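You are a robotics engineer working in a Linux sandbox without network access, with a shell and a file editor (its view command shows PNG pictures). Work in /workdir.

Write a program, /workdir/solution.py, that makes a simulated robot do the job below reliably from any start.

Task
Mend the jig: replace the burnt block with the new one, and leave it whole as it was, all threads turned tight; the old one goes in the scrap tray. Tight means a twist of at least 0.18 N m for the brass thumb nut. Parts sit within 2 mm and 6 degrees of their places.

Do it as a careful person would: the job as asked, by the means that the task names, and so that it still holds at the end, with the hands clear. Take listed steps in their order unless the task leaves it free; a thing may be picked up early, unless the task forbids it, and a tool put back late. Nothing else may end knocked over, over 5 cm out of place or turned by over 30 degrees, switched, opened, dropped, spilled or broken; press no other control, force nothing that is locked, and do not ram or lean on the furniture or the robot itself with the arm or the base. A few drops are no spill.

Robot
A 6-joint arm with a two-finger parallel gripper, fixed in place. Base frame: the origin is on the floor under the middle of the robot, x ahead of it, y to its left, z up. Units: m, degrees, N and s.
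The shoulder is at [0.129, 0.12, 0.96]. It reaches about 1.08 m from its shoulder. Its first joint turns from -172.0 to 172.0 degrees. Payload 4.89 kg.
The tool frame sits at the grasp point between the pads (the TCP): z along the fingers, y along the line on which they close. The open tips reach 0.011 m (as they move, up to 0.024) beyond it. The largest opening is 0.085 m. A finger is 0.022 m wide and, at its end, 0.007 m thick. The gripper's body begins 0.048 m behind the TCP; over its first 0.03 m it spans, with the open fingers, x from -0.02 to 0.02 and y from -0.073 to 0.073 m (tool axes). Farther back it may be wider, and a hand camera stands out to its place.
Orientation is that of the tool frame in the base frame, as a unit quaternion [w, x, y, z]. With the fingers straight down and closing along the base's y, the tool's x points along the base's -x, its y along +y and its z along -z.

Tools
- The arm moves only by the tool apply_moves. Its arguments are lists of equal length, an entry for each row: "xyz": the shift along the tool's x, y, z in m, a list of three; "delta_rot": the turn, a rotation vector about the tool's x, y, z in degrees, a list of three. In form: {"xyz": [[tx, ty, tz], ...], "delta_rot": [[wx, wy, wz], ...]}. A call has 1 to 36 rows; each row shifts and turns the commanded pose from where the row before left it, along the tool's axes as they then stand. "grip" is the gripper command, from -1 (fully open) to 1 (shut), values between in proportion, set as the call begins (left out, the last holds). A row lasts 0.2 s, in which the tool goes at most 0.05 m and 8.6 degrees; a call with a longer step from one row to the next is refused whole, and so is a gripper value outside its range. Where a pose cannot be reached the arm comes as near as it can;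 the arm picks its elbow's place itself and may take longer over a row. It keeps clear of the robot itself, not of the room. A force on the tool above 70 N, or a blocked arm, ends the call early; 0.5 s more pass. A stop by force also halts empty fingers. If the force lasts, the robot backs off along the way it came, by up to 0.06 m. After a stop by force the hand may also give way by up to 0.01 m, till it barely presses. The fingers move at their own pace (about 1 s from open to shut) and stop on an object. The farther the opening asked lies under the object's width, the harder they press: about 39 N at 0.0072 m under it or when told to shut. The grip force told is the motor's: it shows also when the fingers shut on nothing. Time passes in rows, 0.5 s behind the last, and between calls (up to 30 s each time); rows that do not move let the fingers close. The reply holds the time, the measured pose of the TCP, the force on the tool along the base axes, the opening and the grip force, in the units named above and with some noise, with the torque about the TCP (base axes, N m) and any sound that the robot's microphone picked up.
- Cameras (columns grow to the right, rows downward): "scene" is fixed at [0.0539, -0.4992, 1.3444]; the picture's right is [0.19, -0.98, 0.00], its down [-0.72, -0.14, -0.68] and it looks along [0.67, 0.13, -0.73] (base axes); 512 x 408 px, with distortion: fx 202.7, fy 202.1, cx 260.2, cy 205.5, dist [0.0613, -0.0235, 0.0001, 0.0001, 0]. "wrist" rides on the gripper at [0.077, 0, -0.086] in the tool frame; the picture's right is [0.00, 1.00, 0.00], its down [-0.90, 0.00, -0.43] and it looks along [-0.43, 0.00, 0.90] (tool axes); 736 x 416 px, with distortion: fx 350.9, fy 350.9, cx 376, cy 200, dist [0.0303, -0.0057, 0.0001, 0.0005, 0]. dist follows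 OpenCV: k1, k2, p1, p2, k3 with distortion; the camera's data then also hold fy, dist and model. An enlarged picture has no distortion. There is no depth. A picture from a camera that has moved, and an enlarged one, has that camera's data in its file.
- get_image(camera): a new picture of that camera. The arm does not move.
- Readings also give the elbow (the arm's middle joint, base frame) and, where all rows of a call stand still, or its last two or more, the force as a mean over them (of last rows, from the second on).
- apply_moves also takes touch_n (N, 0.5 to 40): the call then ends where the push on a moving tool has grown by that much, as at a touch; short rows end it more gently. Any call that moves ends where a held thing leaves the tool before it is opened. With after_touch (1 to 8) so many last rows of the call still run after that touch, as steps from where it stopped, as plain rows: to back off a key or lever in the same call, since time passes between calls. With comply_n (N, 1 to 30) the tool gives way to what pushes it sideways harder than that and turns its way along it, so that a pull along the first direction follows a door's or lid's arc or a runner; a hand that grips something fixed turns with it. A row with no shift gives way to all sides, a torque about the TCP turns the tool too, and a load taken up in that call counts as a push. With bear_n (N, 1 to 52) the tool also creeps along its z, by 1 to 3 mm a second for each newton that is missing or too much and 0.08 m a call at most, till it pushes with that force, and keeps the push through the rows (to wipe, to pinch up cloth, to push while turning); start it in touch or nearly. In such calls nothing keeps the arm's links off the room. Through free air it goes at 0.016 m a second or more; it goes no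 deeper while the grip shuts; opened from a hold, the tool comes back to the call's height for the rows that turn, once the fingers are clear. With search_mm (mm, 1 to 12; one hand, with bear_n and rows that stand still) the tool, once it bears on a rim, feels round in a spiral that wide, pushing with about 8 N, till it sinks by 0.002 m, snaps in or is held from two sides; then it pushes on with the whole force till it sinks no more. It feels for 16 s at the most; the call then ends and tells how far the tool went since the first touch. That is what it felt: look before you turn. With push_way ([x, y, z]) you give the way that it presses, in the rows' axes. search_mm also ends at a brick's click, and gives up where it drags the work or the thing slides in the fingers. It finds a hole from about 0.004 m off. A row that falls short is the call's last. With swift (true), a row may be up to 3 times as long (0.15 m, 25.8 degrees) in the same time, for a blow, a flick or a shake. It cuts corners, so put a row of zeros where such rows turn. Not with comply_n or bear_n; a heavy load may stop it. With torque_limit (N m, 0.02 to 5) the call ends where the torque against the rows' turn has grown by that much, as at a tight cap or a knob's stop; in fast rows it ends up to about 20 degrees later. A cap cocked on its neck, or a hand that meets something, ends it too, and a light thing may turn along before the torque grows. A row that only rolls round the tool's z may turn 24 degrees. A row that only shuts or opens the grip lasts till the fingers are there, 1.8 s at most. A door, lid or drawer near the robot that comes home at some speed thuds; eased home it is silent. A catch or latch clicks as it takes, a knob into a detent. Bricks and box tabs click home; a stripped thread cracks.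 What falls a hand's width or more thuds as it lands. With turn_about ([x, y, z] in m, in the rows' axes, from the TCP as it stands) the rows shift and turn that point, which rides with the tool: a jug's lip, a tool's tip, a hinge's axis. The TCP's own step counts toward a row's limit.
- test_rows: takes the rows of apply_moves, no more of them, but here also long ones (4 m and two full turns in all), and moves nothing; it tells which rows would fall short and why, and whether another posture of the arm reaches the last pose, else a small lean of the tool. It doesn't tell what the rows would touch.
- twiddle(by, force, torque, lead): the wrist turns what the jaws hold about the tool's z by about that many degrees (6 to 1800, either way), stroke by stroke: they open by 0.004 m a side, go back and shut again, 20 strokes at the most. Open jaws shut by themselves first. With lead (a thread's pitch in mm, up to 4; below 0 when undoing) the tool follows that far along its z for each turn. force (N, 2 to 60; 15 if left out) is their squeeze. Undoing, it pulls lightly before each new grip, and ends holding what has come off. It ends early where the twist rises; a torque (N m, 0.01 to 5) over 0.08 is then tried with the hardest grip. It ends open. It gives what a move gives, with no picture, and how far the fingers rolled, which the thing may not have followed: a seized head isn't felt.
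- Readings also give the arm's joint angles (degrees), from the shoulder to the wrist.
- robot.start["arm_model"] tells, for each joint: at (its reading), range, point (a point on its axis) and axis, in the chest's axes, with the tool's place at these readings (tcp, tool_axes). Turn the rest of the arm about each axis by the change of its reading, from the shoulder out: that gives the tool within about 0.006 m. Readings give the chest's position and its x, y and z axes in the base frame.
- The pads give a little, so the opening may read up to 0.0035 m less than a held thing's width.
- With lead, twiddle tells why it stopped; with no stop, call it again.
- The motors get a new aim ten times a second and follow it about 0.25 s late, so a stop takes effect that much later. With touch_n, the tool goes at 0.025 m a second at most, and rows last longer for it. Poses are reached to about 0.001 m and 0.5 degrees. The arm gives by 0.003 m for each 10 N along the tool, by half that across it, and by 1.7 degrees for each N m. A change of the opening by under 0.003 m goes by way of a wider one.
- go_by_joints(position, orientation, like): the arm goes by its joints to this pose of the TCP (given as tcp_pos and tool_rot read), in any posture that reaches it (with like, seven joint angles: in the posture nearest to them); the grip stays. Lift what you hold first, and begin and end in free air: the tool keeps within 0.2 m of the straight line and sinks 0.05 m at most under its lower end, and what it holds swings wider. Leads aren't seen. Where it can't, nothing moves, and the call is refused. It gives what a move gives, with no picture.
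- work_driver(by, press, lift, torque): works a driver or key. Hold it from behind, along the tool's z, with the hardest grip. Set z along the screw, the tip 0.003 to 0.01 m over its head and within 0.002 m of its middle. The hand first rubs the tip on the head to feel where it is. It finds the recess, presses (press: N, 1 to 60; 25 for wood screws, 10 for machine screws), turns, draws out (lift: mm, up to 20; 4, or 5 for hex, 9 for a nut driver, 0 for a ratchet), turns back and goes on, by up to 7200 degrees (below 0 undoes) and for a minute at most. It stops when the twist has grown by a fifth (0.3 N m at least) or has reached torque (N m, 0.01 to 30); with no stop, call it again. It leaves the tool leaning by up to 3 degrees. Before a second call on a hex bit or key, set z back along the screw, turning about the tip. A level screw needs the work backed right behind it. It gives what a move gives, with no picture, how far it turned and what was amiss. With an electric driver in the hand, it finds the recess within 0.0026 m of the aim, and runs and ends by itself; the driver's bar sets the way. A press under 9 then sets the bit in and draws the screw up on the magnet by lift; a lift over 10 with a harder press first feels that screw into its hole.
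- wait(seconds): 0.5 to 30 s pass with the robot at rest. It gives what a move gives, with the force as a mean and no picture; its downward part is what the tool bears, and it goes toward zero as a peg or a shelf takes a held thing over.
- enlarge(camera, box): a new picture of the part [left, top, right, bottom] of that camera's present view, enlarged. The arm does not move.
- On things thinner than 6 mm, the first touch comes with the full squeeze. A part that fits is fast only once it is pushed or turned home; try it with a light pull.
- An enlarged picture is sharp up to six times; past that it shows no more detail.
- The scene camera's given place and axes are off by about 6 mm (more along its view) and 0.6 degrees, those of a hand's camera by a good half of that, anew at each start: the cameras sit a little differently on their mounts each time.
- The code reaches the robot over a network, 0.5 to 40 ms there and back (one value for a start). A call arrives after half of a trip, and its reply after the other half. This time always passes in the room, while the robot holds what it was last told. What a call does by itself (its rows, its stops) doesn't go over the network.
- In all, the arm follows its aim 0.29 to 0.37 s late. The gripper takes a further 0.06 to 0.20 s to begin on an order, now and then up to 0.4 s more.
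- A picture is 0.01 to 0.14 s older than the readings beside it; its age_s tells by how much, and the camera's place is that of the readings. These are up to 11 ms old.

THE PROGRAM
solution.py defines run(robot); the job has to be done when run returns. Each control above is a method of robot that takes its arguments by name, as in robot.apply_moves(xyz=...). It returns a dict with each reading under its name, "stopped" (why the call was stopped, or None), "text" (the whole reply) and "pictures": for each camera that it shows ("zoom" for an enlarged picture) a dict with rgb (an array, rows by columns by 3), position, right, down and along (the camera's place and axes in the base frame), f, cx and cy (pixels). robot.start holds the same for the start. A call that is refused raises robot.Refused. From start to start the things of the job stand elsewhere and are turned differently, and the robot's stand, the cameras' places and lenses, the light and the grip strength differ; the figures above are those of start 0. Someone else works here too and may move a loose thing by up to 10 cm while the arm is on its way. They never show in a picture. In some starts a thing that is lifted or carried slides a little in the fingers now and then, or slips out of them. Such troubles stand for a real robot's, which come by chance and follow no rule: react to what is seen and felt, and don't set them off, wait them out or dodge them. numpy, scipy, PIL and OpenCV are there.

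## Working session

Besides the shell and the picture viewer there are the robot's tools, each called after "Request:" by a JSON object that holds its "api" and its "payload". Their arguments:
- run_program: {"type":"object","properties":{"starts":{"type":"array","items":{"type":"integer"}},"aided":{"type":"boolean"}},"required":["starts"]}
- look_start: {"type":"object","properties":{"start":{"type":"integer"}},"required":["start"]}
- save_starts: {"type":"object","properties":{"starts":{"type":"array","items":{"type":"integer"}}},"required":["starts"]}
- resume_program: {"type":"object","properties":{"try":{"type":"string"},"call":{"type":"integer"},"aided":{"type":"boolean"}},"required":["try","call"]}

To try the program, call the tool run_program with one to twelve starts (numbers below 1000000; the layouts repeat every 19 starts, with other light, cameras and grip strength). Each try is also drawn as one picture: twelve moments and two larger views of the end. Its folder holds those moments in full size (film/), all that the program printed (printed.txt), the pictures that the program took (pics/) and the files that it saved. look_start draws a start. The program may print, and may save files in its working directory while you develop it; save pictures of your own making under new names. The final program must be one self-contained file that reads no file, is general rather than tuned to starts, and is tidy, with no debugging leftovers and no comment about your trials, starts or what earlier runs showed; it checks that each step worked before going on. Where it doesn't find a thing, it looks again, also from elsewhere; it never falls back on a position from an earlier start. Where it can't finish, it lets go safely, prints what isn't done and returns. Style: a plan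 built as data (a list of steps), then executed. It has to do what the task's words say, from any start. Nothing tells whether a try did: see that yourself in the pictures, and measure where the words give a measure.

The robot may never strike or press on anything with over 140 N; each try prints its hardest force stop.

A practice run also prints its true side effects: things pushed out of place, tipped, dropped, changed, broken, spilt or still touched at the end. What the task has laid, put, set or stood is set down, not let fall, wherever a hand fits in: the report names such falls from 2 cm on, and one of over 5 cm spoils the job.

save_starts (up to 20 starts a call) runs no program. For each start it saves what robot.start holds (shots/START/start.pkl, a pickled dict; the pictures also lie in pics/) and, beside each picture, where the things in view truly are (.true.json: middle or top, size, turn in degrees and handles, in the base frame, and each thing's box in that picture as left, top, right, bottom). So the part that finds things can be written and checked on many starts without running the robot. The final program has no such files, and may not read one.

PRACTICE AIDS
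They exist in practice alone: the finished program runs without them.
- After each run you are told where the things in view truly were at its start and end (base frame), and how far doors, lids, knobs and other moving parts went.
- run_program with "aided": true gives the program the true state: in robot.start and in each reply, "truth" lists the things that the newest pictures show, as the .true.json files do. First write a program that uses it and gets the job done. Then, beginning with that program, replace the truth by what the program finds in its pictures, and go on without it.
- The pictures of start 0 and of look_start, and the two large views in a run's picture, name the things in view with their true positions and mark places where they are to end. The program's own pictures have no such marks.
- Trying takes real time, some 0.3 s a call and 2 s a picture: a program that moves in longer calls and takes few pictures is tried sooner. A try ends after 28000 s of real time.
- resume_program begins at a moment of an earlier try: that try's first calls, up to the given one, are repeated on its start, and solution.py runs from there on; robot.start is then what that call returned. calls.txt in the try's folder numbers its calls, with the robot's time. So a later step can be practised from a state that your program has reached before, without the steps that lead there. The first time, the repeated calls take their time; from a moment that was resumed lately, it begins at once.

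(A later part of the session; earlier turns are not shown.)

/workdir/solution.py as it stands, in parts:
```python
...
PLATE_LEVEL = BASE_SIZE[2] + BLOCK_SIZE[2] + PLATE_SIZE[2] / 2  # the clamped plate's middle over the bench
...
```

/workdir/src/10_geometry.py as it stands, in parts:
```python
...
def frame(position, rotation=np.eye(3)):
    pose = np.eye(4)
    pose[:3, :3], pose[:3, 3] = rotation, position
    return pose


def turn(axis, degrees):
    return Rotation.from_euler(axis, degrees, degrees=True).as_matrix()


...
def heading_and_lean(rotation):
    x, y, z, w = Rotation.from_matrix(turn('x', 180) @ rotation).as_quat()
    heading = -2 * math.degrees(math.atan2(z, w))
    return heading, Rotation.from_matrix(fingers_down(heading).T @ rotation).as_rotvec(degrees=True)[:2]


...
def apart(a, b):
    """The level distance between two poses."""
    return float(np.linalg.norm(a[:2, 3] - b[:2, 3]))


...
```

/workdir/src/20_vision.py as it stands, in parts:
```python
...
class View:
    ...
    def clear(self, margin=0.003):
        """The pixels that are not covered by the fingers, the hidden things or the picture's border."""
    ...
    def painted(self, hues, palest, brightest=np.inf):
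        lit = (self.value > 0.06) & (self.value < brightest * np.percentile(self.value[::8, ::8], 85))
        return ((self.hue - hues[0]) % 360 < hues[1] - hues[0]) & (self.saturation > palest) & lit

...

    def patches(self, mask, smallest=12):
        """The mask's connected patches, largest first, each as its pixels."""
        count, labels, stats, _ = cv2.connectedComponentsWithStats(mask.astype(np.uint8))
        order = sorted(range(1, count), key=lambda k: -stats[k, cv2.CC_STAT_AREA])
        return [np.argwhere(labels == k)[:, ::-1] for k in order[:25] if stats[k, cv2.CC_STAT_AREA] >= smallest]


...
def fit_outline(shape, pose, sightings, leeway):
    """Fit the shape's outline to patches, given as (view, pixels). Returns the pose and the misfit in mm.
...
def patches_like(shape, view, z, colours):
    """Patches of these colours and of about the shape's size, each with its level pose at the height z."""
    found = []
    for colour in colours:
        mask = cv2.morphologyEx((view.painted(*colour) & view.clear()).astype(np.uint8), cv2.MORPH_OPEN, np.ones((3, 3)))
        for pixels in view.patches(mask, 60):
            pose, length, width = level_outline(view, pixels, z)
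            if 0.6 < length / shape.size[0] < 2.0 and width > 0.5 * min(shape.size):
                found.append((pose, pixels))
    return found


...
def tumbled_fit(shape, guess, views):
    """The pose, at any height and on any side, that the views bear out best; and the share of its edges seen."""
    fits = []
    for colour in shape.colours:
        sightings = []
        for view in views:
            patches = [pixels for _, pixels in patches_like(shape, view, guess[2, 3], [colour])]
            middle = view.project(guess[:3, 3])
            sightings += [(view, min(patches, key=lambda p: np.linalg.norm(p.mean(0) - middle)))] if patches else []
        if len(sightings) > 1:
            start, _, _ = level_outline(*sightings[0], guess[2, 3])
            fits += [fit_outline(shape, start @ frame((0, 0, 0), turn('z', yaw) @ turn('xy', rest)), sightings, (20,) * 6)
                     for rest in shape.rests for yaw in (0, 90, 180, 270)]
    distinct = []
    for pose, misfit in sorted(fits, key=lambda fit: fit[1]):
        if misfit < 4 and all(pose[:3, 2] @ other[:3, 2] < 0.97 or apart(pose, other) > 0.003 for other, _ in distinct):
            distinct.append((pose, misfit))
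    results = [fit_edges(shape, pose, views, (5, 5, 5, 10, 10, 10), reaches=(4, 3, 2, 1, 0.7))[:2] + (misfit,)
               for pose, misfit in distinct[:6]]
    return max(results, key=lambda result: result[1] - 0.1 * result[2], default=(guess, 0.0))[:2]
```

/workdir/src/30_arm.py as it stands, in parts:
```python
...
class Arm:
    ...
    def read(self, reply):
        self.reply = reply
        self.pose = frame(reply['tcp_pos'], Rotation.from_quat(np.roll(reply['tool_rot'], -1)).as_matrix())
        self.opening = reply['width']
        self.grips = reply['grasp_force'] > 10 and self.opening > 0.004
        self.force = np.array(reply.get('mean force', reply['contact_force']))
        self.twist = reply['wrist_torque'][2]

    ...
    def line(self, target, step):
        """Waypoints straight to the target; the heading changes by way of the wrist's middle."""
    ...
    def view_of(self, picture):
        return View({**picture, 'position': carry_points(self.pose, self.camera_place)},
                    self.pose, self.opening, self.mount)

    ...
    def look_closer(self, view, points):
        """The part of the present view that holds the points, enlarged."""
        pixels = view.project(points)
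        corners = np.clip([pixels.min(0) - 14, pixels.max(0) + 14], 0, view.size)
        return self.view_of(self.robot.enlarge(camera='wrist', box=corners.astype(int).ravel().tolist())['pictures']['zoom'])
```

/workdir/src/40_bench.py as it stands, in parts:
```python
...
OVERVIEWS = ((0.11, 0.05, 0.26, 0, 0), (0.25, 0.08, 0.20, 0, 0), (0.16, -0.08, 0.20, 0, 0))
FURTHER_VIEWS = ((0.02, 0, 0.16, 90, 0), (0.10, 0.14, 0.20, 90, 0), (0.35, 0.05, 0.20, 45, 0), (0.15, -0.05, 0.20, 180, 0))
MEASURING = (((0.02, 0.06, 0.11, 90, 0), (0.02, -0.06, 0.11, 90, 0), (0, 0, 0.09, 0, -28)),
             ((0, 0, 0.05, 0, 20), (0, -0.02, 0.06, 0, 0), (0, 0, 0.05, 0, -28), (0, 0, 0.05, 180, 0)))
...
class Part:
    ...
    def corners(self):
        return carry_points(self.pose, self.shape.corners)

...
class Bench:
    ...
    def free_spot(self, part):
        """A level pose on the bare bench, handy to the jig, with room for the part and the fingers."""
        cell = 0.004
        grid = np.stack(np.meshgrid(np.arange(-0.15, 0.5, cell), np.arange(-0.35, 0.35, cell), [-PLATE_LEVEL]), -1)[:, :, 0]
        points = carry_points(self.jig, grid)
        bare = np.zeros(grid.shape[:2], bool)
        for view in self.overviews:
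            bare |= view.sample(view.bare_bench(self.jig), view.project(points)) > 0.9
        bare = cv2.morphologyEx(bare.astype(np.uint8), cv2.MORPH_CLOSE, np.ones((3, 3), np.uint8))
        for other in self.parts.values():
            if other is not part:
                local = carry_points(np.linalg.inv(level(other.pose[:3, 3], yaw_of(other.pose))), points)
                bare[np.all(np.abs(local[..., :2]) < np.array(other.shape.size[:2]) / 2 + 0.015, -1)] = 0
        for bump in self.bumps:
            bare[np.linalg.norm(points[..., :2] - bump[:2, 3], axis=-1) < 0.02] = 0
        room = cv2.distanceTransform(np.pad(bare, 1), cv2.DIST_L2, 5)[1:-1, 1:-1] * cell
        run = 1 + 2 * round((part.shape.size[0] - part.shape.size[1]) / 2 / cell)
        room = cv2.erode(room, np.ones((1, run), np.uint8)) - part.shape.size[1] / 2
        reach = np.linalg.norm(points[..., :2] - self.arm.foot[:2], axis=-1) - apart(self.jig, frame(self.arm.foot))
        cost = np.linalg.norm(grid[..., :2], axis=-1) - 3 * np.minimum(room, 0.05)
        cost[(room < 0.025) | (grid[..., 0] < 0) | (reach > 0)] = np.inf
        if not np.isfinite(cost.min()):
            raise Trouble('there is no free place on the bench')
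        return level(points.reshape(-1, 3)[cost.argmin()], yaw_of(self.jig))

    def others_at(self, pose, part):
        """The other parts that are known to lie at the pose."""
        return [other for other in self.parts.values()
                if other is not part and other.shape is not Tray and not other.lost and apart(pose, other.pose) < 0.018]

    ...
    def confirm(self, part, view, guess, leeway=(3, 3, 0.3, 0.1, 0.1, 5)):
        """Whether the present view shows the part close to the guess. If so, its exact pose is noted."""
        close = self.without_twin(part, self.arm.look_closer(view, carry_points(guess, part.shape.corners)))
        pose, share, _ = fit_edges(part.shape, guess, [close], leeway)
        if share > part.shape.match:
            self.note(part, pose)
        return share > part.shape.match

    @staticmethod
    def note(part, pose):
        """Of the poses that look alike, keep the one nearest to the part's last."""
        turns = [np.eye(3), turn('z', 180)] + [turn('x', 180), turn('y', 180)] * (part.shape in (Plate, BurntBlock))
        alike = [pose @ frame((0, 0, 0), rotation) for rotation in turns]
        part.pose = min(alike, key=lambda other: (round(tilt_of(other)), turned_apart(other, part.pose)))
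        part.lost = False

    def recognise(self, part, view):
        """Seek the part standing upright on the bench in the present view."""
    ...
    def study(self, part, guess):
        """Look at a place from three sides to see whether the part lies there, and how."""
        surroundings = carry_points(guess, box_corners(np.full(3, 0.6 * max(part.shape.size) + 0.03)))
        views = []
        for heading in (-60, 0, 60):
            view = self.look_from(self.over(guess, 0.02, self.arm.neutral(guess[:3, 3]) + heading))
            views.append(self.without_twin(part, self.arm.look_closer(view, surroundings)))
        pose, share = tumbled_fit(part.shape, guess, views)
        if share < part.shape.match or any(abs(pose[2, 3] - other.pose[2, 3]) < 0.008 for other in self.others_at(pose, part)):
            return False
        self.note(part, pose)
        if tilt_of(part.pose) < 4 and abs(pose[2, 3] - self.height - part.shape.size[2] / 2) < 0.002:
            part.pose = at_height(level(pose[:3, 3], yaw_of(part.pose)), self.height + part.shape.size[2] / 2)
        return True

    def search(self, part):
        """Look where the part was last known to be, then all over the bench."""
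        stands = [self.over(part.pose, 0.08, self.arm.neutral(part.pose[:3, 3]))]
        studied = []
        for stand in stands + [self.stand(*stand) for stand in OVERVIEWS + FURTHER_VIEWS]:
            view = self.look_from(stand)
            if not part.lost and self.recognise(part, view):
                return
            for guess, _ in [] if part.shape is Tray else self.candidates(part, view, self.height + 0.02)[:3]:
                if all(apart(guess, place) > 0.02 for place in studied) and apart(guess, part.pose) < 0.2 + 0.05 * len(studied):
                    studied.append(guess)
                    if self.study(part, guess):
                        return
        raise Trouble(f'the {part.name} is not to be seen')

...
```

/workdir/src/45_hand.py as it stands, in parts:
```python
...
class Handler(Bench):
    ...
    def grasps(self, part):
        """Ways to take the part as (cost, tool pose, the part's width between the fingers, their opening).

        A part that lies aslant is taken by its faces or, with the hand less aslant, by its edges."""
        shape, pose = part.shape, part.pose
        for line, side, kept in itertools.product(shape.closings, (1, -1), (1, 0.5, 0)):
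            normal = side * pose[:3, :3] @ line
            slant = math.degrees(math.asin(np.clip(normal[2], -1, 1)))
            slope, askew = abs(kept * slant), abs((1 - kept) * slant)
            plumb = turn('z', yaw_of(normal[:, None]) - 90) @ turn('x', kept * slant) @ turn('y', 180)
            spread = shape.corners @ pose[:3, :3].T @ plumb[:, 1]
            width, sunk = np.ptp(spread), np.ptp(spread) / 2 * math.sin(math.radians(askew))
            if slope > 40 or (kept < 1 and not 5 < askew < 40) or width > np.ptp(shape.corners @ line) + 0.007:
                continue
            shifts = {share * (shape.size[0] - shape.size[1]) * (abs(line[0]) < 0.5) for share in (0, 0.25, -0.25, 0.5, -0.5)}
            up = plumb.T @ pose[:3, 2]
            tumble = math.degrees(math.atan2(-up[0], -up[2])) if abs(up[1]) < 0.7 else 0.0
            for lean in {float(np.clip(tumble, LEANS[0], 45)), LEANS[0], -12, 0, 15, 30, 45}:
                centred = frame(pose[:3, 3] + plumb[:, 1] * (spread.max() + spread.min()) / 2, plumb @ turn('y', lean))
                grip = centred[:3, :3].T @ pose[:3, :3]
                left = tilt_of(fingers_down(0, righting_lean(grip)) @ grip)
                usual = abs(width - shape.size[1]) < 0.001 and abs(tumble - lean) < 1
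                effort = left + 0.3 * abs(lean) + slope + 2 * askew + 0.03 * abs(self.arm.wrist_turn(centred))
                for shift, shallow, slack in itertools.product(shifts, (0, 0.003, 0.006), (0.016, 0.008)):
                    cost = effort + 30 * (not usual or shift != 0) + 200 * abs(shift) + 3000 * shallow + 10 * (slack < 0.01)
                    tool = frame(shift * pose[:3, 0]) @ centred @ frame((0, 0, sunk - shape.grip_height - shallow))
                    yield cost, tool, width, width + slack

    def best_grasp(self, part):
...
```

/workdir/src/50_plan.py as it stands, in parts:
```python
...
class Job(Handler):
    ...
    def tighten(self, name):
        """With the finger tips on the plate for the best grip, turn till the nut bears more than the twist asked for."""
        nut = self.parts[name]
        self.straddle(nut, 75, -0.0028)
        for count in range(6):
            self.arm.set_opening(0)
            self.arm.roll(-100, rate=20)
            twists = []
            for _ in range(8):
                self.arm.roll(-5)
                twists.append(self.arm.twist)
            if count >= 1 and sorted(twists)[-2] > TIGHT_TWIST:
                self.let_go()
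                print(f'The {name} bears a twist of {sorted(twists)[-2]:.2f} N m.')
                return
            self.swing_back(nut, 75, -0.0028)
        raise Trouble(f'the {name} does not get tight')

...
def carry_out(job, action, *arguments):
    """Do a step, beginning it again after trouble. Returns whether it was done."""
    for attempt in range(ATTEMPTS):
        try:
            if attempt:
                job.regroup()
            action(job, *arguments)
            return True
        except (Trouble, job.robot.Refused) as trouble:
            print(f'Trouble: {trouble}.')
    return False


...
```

```bash
cd /workdir; python3 - <<'EOF'
def sub(f,a,b):
    s=open(f).read(); assert s.count(a)==1,(f,a,s.count(a)); open(f,'w').write(s.replace(a,b))
G,V,A,B,H,P='src/10_geometry.py','src/20_vision.py','src/30_arm.py','src/40_bench.py','src/45_hand.py','src/50_plan.py'
sub(G,"    x, y, z, w = Rotation.from_matrix(turn('x', 180)","    *_, z, w = Rotation.from_matrix(turn('x', 180)")
sub(V,"    def patches(self, mask, smallest=12):","    @staticmethod\n    def patches(mask, smallest=12):")
sub(V,"""        mask = cv2.morphologyEx((view.painted(*colour) & view.clear()).astype(np.uint8), cv2.MORPH_OPEN, np.ones((3, 3)))
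        for pixels in view.patches(mask, 60):
""","""        mask = (view.painted(*colour) & view.clear()).astype(np.uint8)
        for pixels in view.patches(cv2.morphologyEx(mask, cv2.MORPH_OPEN, np.ones((3, 3))), 60):
""")
sub(V,"""            fits += [fit_outline(shape, start @ frame((0, 0, 0), turn('z', yaw) @ turn('xy', rest)), sightings, (20,) * 6)
                     for rest in shape.rests for yaw in (0, 90, 180, 270)]
""","""            lies = [turn('z', yaw) @ turn('xy', rest) for rest in shape.rests for yaw in (0, 90, 180, 270)]
            fits += [fit_outline(shape, start @ frame((0, 0, 0), lie), sightings, (20,) * 6) for lie in lies]
""")
sub(A,"""        corners = np.clip([pixels.min(0) - 14, pixels.max(0) + 14], 0, view.size)
        return self.view_of(self.robot.enlarge(camera='wrist', box=corners.astype(int).ravel().tolist())['pictures']['zoom'])
""","""        box = np.clip([pixels.min(0) - 14, pixels.max(0) + 14], 0, view.size).astype(int).ravel().tolist()
        return self.view_of(self.robot.enlarge(camera='wrist', box=box)['pictures']['zoom'])
""")
sub(B,"FURTHER_VIEWS = ((0.02, 0, 0.16, 90, 0), (0.10, 0.14, 0.20, 90, 0), (0.35, 0.05, 0.20, 45, 0), (0.15, -0.05, 0.20, 180, 0))",
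"FURTHER_VIEWS = ((0.02, 0, 0.16, 90, 0), (0.10, 0.14, 0.20, 90, 0), (0.35, 0.05, 0.20, 45, 0),\n                 (0.15, -0.05, 0.20, 180, 0))")
sub(B,"""        grid = np.stack(np.meshgrid(np.arange(-0.15, 0.5, cell), np.arange(-0.35, 0.35, cell), [-PLATE_LEVEL]), -1)[:, :, 0]
""","""        along, across = np.meshgrid(np.arange(-0.15, 0.5, cell), np.arange(-0.35, 0.35, cell))
        grid = np.stack([along, across, np.full_like(along, -PLATE_LEVEL)], -1)
""")
sub(B,"""        cost = np.linalg.norm(grid[..., :2], axis=-1) - 3 * np.minimum(room, 0.05)
        cost[(room < 0.025) | (grid[..., 0] < 0) | (reach > 0)] = np.inf
""","""        cost = np.hypot(along, across) - 3 * np.minimum(room, 0.05)
        cost[(room < 0.025) | (along < 0) | (reach > 0)] = np.inf
""")
sub(B,"""        if share < part.shape.match or any(abs(pose[2, 3] - other.pose[2, 3]) < 0.008 for other in self.others_at(pose, part)):
""","""        mistaken = any(abs(pose[2, 3] - other.pose[2, 3]) < 0.008 for other in self.others_at(pose, part))
        if share < part.shape.match or mistaken:
""")
sub(B,"""                if all(apart(guess, place) > 0.02 for place in studied) and apart(guess, part.pose) < 0.2 + 0.05 * len(studied):
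""","""                near = apart(guess, part.pose) < 0.2 + 0.05 * len(studied)
                if near and all(apart(guess, place) > 0.02 for place in studied):
""")
sub(H,"""            shifts = {share * (shape.size[0] - shape.size[1]) * (abs(line[0]) < 0.5) for share in (0, 0.25, -0.25, 0.5, -0.5)}
""","""            spare = (shape.size[0] - shape.size[1]) * (abs(line[0]) < 0.5)
            shifts = {share * spare for share in (0, 0.25, -0.25, 0.5, -0.5)}
""")
sub(H,"""                    cost = effort + 30 * (not usual or shift != 0) + 200 * abs(shift) + 3000 * shallow + 10 * (slack < 0.01)
                    tool = frame(shift * pose[:3, 0]) @ centred @ frame((0, 0, sunk - shape.grip_height - shallow))
                    yield cost, tool, width, width + slack
""","""                    risk = 30 * (not usual or shift != 0) + 200 * abs(shift) + 3000 * shallow + 10 * (slack < 0.01)
                    tool = frame(shift * pose[:3, 0]) @ centred @ frame((0, 0, sunk - shape.grip_height - shallow))
                    yield effort + risk, tool, width, width + slack
""")
sub(P,'"""With the finger tips on the plate for the best grip, turn till the nut bears more than the twist asked for."""','"""With the finger tips on the plate for the best grip, turn till the nut bears the twist asked for."""')
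sub(P,"""        except (Trouble, job.robot.Refused) as trouble:
""","""        except (Trouble, job.robot.Refused, ValueError, cv2.error) as trouble:  # the last two: a fit broke down
""")
EOF
dev/build.sh; awk 'length>120{print FILENAME":"FNR": "$0}' solution.py; wc -l solution.py; grep -n "open(\|pickle\|truth\|start [0-9]" solution.py; cp solution.py dev/clean_v1.py
```

```text
1336 solution.py
```

Request:
{"api": "run_program", "payload": {"starts": [200,201,202,203,204,205,206,207,208,209,210,211]}}

```text
start 200: the program ran to its end; ended at 758 s after 419 calls; force stops 0; side effects: none; picture: runs/031_start200/film.png
truly, at the start (base frame, m): orange clamp plate middle [0.82, 0.17, 0.797], turned -135.0 degrees; new block middle [0.755, 0.026, 0.765], turned -131.0 degrees; brass thumb nut middle [0.854, 0.203, 0.81], turned -135.0 degrees; brass thumb nut middle [0.786, 0.136, 0.81], turned -135.0 degrees; scrap tray top [0.611, -0.092, 0.754], turned -142.0 degrees; scrap tray middle [0.611, -0.092, 0.765], turned -142.0 degrees
truly, at the end (base frame, m): orange clamp plate middle [0.82, 0.17, 0.797], turned -135.0 degrees; new block middle [0.82, 0.17, 0.789], turned -135.0 degrees; brass thumb nut middle [0.854, 0.203, 0.81], turned -139.0 degrees; brass thumb nut middle [0.786, 0.136, 0.81], turned -136.0 degrees; burnt block middle [0.613, -0.092, 0.769], turned -141.0 degrees; scrap tray top [0.611, -0.092, 0.754], turned -142.0 degrees; scrap tray middle [0.611, -0.092, 0.765], turned -142.0 degrees
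The near nut bears a twist of 0.34 N m.
The far nut bears a twist of 0.36 N m.
The jig is mended.

start 201: the program ran to its end; ended at 770 s after 414 calls; force stops 0; side effects: none; picture: runs/031_start201/film.png
truly, at the start (base frame, m): orange clamp plate middle [0.75, -0.51, 0.797], turned 180.0 degrees; new block middle [0.614, -0.46, 0.765], turned -81.0 degrees; brass thumb nut middle [0.798, -0.51, 0.81], turned -180.0 degrees; brass thumb nut middle [0.702, -0.51, 0.81], turned -180.0 degrees; burnt block middle [0.75, -0.51, 0.789], turned 180.0 degrees; scrap tray top [0.481, -0.563, 0.754], turned -159.0 degrees
truly, at the end (base frame, m): orange clamp plate middle [0.75, -0.51, 0.797], turned -180.0 degrees; new block middle [0.75, -0.51, 0.789], turned 0.0 degrees; brass thumb nut middle [0.798, -0.51, 0.81], turned -170.0 degrees; brass thumb nut middle [0.702, -0.51, 0.81], turned -172.0 degrees; burnt block middle [0.483, -0.562, 0.769], turned -159.0 degrees; scrap tray top [0.481, -0.563, 0.754], turned -159.0 degrees; scrap tray middle [0.481, -0.563, 0.765], turned -159.0 degrees
The near nut bears a twist of 0.49 N m.
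The far nut bears a twist of 0.48 N m.
The jig is mended.

start 202: the program ran to its end; ended at 738 s after 418 calls; force stops 0; side effects: none; picture: runs/031_start202/film.png
truly, at the start (base frame, m): orange clamp plate middle [0.65, -0.61, 0.797], turned 180.0 degrees; new block middle [0.495, -0.626, 0.765], turned 59.0 degrees; brass thumb nut middle [0.698, -0.61, 0.81], turned -180.0 degrees; brass thumb nut middle [0.602, -0.61, 0.81], turned -180.0 degrees; burnt block middle [0.65, -0.61, 0.789], turned 180.0 degrees; scrap tray top [0.355, -0.711, 0.754], turned 174.0 degrees
truly, at the end (base frame, m): orange clamp plate middle [0.65, -0.61, 0.797], turned -180.0 degrees; new block middle [0.65, -0.61, 0.789], turned -180.0 degrees; brass thumb nut middle [0.698, -0.61, 0.81], turned -163.0 degrees; brass thumb nut middle [0.602, -0.61, 0.81], turned 54.0 degrees; burnt block middle [0.355, -0.712, 0.769], turned 175.0 degrees; scrap tray top [0.355, -0.711, 0.754], turned 174.0 degrees; scrap tray middle [0.355, -0.711, 0.765], turned 174.0 degrees
The near nut bears a twist of 0.39 N m.
The far nut bears a twist of 0.31 N m.
The jig is mended.

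start 203: the program ran to its end; ended at 751 s after 414 calls; force stops 0; side effects: none; picture: runs/031_start203/film.png
truly, at the start (base frame, m): orange clamp plate middle [0.785, 0.134, 0.797], turned -135.0 degrees; new block middle [0.723, 0.224, 0.765], turned -50.0 degrees; brass thumb nut middle [0.819, 0.168, 0.81], turned -135.0 degrees; brass thumb nut middle [0.751, 0.1, 0.81], turned -135.0 degrees; burnt block middle [0.785, 0.134, 0.789], turned -135.0 degrees; scrap tray top [0.687, -0.118, 0.754], turned -142.0 degrees; scrap tray middle [0.687, -0.118, 0.765], turned -142.0 degrees
truly, at the end (base frame, m): orange clamp plate middle [0.785, 0.135, 0.797], turned -135.0 degrees; new block middle [0.785, 0.134, 0.789], turned 45.0 degrees; brass thumb nut middle [0.819, 0.168, 0.81], turned -124.0 degrees; brass thumb nut middle [0.751, 0.1, 0.81], turned 108.0 degrees; burnt block middle [0.688, -0.116, 0.769], turned -142.0 degrees; scrap tray top [0.687, -0.118, 0.754], turned -142.0 degrees; scrap tray middle [0.687, -0.118, 0.765], turned -142.0 degrees
The near nut bears a twist of 0.48 N m.
The far nut bears a twist of 0.45 N m.
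The jig is mended.

start 204: the program ran to its end; ended at 781 s after 422 calls; force stops 0; side effects: none; picture: runs/031_start204/film.png
truly, at the start (base frame, m): orange clamp plate middle [0.6, -0.61, 0.797], turned 180.0 degrees; new block middle [0.375, -0.676, 0.765], turned -55.0 degrees; brass thumb nut middle [0.648, -0.61, 0.81], turned -180.0 degrees; brass thumb nut middle [0.552, -0.61, 0.81], turned -180.0 degrees; burnt block middle [0.6, -0.61, 0.789], turned 180.0 degrees; scrap tray top [0.434, -0.49, 0.754], turned 61.0 degrees; scrap tray middle [0.434, -0.49, 0.765], turned 61.0 degrees
truly, at the end (base frame, m): orange clamp plate middle [0.6, -0.61, 0.797], turned 180.0 degrees; new block middle [0.6, -0.61, 0.789], turned 0.0 degrees; brass thumb nut middle [0.648, -0.61, 0.81], turned -146.0 degrees; brass thumb nut middle [0.552, -0.61, 0.81], turned 61.0 degrees; burnt block middle [0.433, -0.49, 0.769], turned 60.0 degrees; scrap tray top [0.434, -0.49, 0.754], turned 61.0 degrees; scrap tray middle [0.434, -0.49, 0.765], turned 61.0 degrees
The near nut bears a twist of 0.39 N m.
The far nut bears a twist of 0.48 N m.
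The jig is mended.

start 205: the program ran to its end; ended at 745 s after 406 calls; force stops 0; side effects: none; picture: runs/031_start205/film.png
truly, at the start (base frame, m): orange clamp plate middle [0.65, -0.56, 0.797], turned 180.0 degrees; new block middle [0.476, -0.659, 0.765], turned -133.0 degrees; brass thumb nut middle [0.698, -0.56, 0.81], turned -180.0 degrees; brass thumb nut middle [0.602, -0.56, 0.81], turned -180.0 degrees; burnt block middle [0.65, -0.56, 0.789], turned 180.0 degrees; scrap tray top [0.482, -0.466, 0.754], turned -112.0 degrees; scrap tray middle [0.482, -0.466, 0.765], turned -112.0 degrees
truly, at the end (base frame, m): orange clamp plate middle [0.65, -0.56, 0.797], turned -180.0 degrees; new block middle [0.65, -0.56, 0.789], turned 0.0 degrees; brass thumb nut middle [0.698, -0.56, 0.81], turned -149.0 degrees; brass thumb nut middle [0.602, -0.56, 0.81], turned -165.0 degrees; burnt block middle [0.481, -0.468, 0.769], turned 67.0 degrees; scrap tray top [0.482, -0.466, 0.754], turned -112.0 degrees; scrap tray middle [0.482, -0.466, 0.765], turned -112.0 degrees
The near nut bears a twist of 0.39 N m.
The far nut bears a twist of 0.37 N m.
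The jig is mended.

start 206: the program ran to its end; ended at 763 s after 413 calls; force stops 0; side effects: none; picture: runs/031_start206/film.png
truly, at the start (base frame, m): orange clamp plate middle [0.65, -0.56, 0.797], turned 180.0 degrees; new block middle [0.476, -0.627, 0.765], turned 122.0 degrees; brass thumb nut middle [0.698, -0.56, 0.81], turned -180.0 degrees; brass thumb nut middle [0.602, -0.56, 0.81], turned -180.0 degrees; burnt block middle [0.65, -0.56, 0.789], turned 180.0 degrees; scrap tray top [0.365, -0.61, 0.754], turned -102.0 degrees; scrap tray middle [0.365, -0.61, 0.765], turned -102.0 degrees
truly, at the end (base frame, m): orange clamp plate middle [0.65, -0.56, 0.797], turned -180.0 degrees; new block middle [0.65, -0.56, 0.789], turned -180.0 degrees; brass thumb nut middle [0.698, -0.56, 0.81], turned -168.0 degrees; brass thumb nut middle [0.602, -0.56, 0.81], turned -167.0 degrees; burnt block middle [0.364, -0.609, 0.769], turned 78.0 degrees; scrap tray top [0.365, -0.61, 0.754], turned -102.0 degrees; scrap tray middle [0.365, -0.61, 0.765], turned -102.0 degrees
The near nut bears a twist of 0.35 N m.
The far nut bears a twist of 0.45 N m.
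The jig is mended.

start 207: the program ran to its end; ended at 772 s after 414 calls; force stops 0; side effects: none; picture: runs/031_start207/film.png
truly, at the start (base frame, m): orange clamp plate middle [0.6, -0.51, 0.797], turned 180.0 degrees; new block middle [0.545, -0.417, 0.765], turned 64.0 degrees; brass thumb nut middle [0.648, -0.51, 0.81], turned -180.0 degrees; brass thumb nut middle [0.552, -0.51, 0.81], turned -180.0 degrees; burnt block middle [0.6, -0.51, 0.789], turned 180.0 degrees; scrap tray top [0.26, -0.587, 0.754], turned -167.0 degrees
truly, at the end (base frame, m): orange clamp plate middle [0.6, -0.51, 0.797], turned -180.0 degrees; new block middle [0.6, -0.51, 0.789], turned -180.0 degrees; brass thumb nut middle [0.648, -0.51, 0.81], turned -165.0 degrees; brass thumb nut middle [0.552, -0.51, 0.81], turned 79.0 degrees; burnt block middle [0.26, -0.588, 0.769], turned -167.0 degrees; scrap tray top [0.26, -0.587, 0.754], turned -167.0 degrees; scrap tray middle [0.26, -0.587, 0.765], turned -167.0 degrees
The near nut bears a twist of 0.44 N m.
The far nut bears a twist of 0.45 N m.
The jig is mended.

start 208: the program ran to its end; ended at 767 s after 451 calls; force stops 0; side effects: none; picture: runs/031_start208/film.png
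truly, at the start (base frame, m): orange clamp plate middle [0.65, -0.56, 0.797], turned 180.0 degrees; new block middle [0.642, -0.398, 0.765], turned 99.0 degrees; brass thumb nut middle [0.698, -0.56, 0.81], turned -180.0 degrees; brass thumb nut middle [0.602, -0.56, 0.81], turned -180.0 degrees; burnt block middle [0.65, -0.56, 0.789], turned 180.0 degrees; scrap tray top [0.448, -0.616, 0.754], turned 77.0 degrees
truly, at the end (base frame, m): orange clamp plate middle [0.65, -0.56, 0.797], turned -180.0 degrees; new block middle [0.65, -0.56, 0.789], turned 180.0 degrees; brass thumb nut middle [0.698, -0.56, 0.81], turned -168.0 degrees; brass thumb nut middle [0.602, -0.56, 0.81], turned 74.0 degrees; burnt block middle [0.448, -0.617, 0.769], turned 77.0 degrees; scrap tray top [0.448, -0.616, 0.754], turned 77.0 degrees; scrap tray middle [0.448, -0.616, 0.765], turned 77.0 degrees
Trouble: stopped in row 6: the held thing left the tool; the commanded pose is now the measured one.
The near nut bears a twist of 0.37 N m.
The far nut bears a twist of 0.37 N m.
The jig is mended.

start 209: the program ran to its end; ended at 880 s after 469 calls; force stops 0; side effects: none; picture: runs/031_start209/film.png
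truly, at the start (base frame, m): orange clamp plate middle [0.65, -0.61, 0.797], turned 180.0 degrees; new block middle [0.507, -0.483, 0.765], turned -163.0 degrees; brass thumb nut middle [0.698, -0.61, 0.81], turned -180.0 degrees; brass thumb nut middle [0.602, -0.61, 0.81], turned -180.0 degrees; burnt block middle [0.65, -0.61, 0.789], turned 180.0 degrees; scrap tray top [0.463, -0.743, 0.754], turned -177.0 degrees
truly, at the end (base frame, m): orange clamp plate middle [0.65, -0.61, 0.797], turned 180.0 degrees; new block middle [0.65, -0.61, 0.789], turned -180.0 degrees; brass thumb nut middle [0.698, -0.61, 0.81], turned -164.0 degrees; brass thumb nut middle [0.602, -0.61, 0.81], turned -154.0 degrees; burnt block middle [0.462, -0.742, 0.769], turned -176.0 degrees; scrap tray top [0.463, -0.743, 0.754], turned -177.0 degrees; scrap tray middle [0.463, -0.743, 0.765], turned -177.0 degrees
Trouble: stopped in row 5: the held thing left the tool; the commanded pose is now the measured one.
Trouble: there was no room to take the near nut.
The near nut bears a twist of 0.47 N m.
The far nut bears a twist of 0.44 N m.
The jig is mended.

start 210: the program ran to its end; ended at 745 s after 410 calls; force stops 0; side effects: none; picture: runs/031_start210/film.png
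truly, at the start (base frame, m): orange clamp plate middle [0.7, -0.56, 0.797], turned 180.0 degrees; new block middle [0.678, -0.427, 0.765], turned -108.0 degrees; brass thumb nut middle [0.748, -0.56, 0.81], turned -180.0 degrees; brass thumb nut middle [0.652, -0.56, 0.81], turned -180.0 degrees; burnt block middle [0.7, -0.56, 0.789], turned 180.0 degrees; scrap tray top [0.402, -0.604, 0.754], turned -36.0 degrees
truly, at the end (base frame, m): orange clamp plate middle [0.7, -0.56, 0.797], turned -180.0 degrees; new block middle [0.7, -0.56, 0.789], turned 0.0 degrees; brass thumb nut middle [0.748, -0.56, 0.81], turned -173.0 degrees; brass thumb nut middle [0.652, -0.56, 0.81], turned -169.0 degrees; burnt block middle [0.403, -0.605, 0.769], turned 144.0 degrees; scrap tray top [0.402, -0.604, 0.754], turned -36.0 degrees; scrap tray middle [0.402, -0.604, 0.765], turned -36.0 degrees
The near nut bears a twist of 0.48 N m.
The far nut bears a twist of 0.52 N m.
The jig is mended.

start 211: the program ran to its end; ended at 830 s after 455 calls; force stops 0; side effects: none; picture: runs/031_start211/film.png
truly, at the start (base frame, m): orange clamp plate middle [0.7, -0.51, 0.797], turned 180.0 degrees; new block middle [0.669, -0.386, 0.765], turned 41.0 degrees; brass thumb nut middle [0.748, -0.51, 0.81], turned -180.0 degrees; brass thumb nut middle [0.652, -0.51, 0.81], turned -180.0 degrees; burnt block middle [0.7, -0.51, 0.789], turned 180.0 degrees; scrap tray top [0.428, -0.646, 0.754], turned 173.0 degrees
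truly, at the end (base frame, m): orange clamp plate middle [0.7, -0.51, 0.797], turned -180.0 degrees; new block middle [0.7, -0.51, 0.789], turned 0.0 degrees; brass thumb nut middle [0.748, -0.51, 0.81], turned 69.0 degrees; brass thumb nut middle [0.652, -0.51, 0.81], turned 38.0 degrees; burnt block middle [0.429, -0.646, 0.769], turned 173.0 degrees; scrap tray top [0.428, -0.646, 0.754], turned 173.0 degrees; scrap tray middle [0.428, -0.646, 0.765], turned 173.0 degrees
Trouble: stopped in row 16: the held thing left the tool; the commanded pose is now the measured one.
Trouble: the far nut has been moved.
The near nut bears a twist of 0.43 N m.
The far nut bears a twist of 0.43 N m.
The jig is mended.
```

View /workdir/runs/031_start209/film.png

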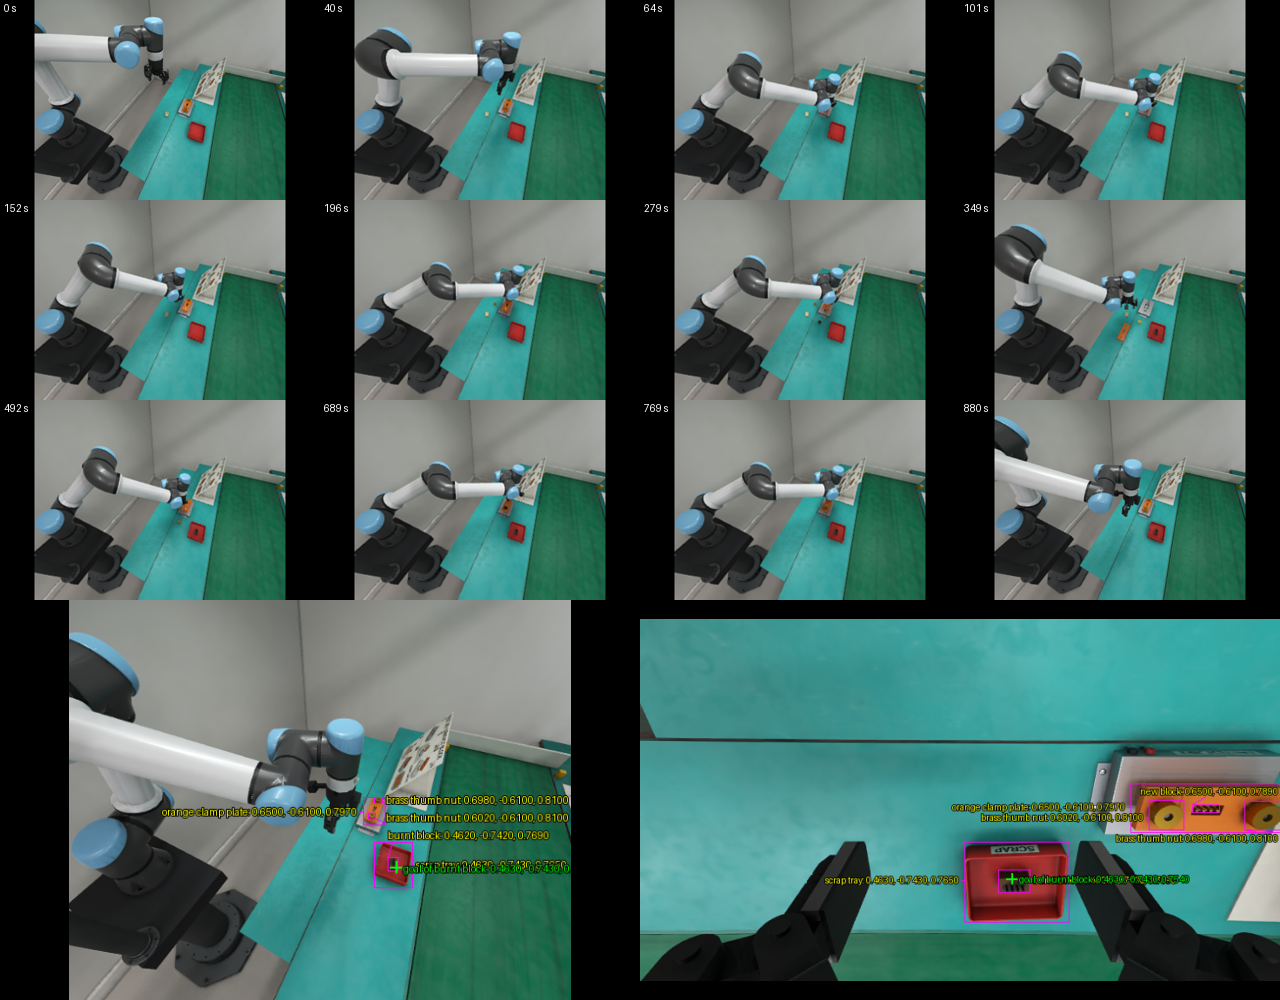

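```bash
cd /workdir; ls runs/031_start209/film | tail -4; ls runs/031_start209/pics | tail -14; tail -22 runs/031_start209/calls.txt | cut -c1-90
```

```text
08_492s.png
09_689s.png
10_769s.png
11_880s.png
505_zoom.json
505_zoom.png
508_wrist.json
508_wrist.png
509_zoom.json
509_zoom.png
513_wrist.json
513_wrist.png
517_wrist.json
517_wrist.png
519_wrist.json
519_wrist.png
520_zoom.json
520_zoom.png
448 858.2 s apply_moves
449 859.4 s apply_moves
450 861.7 s apply_moves
451 862.8 s wait
452 862.8 s get_image
453 862.9 s enlarge
454 864.4 s apply_moves
455 865.4 s wait
456 865.4 s get_image
457 865.5 s enlarge
458 867.7 s apply_moves
459 868.6 s apply_moves
460 869.7 s wait
461 869.7 s get_image
462 870.9 s apply_moves
463 874.1 s apply_moves
464 875.1 s wait
465 875.1 s get_image
466 876.4 s wait
467 876.4 s get_image
468 876.5 s enlarge
469 879.8 s apply_moves
```

```bash
cd /workdir; cat > dev/ends.py <<'EOF'
import sys,glob,cv2,numpy as np
ims=[]
for d in sorted(glob.glob('runs/%s_*'%sys.argv[1])):
    w=sorted(glob.glob(d+'/pics/*_wrist.png'),key=lambda f:int(f.split('/')[-1].split('_')[0]))
    z=sorted(glob.glob(d+'/pics/*_zoom.png'),key=lambda f:int(f.split('/')[-1].split('_')[0]))
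    a=cv2.imread(w[-3])[40:300,180:570]; b=cv2.resize(cv2.imread(w[-1])[60:320,280:480],(120,156))
    a[-156:,-120:]=cv2.addWeighted(a[-156:,-120:],0,b,1,0) if False else a[-156:,-120:]
    im=np.hstack([cv2.resize(a,(312,208)),cv2.resize(cv2.imread(w[-1])[60:320,290:470],(144,208))])
    cv2.putText(im,d.split('start')[1],(4,20),0,0.6,(255,0,255),2); ims.append(im)
while len(ims)%3: ims.append(ims[0]*0)
cv2.imwrite('/tmp/m.png',np.vstack([np.hstack(ims[i:i+3]) for i in range(0,len(ims),3)]))
EOF
python3 dev/ends.py 031
```

```text
(no output)
```

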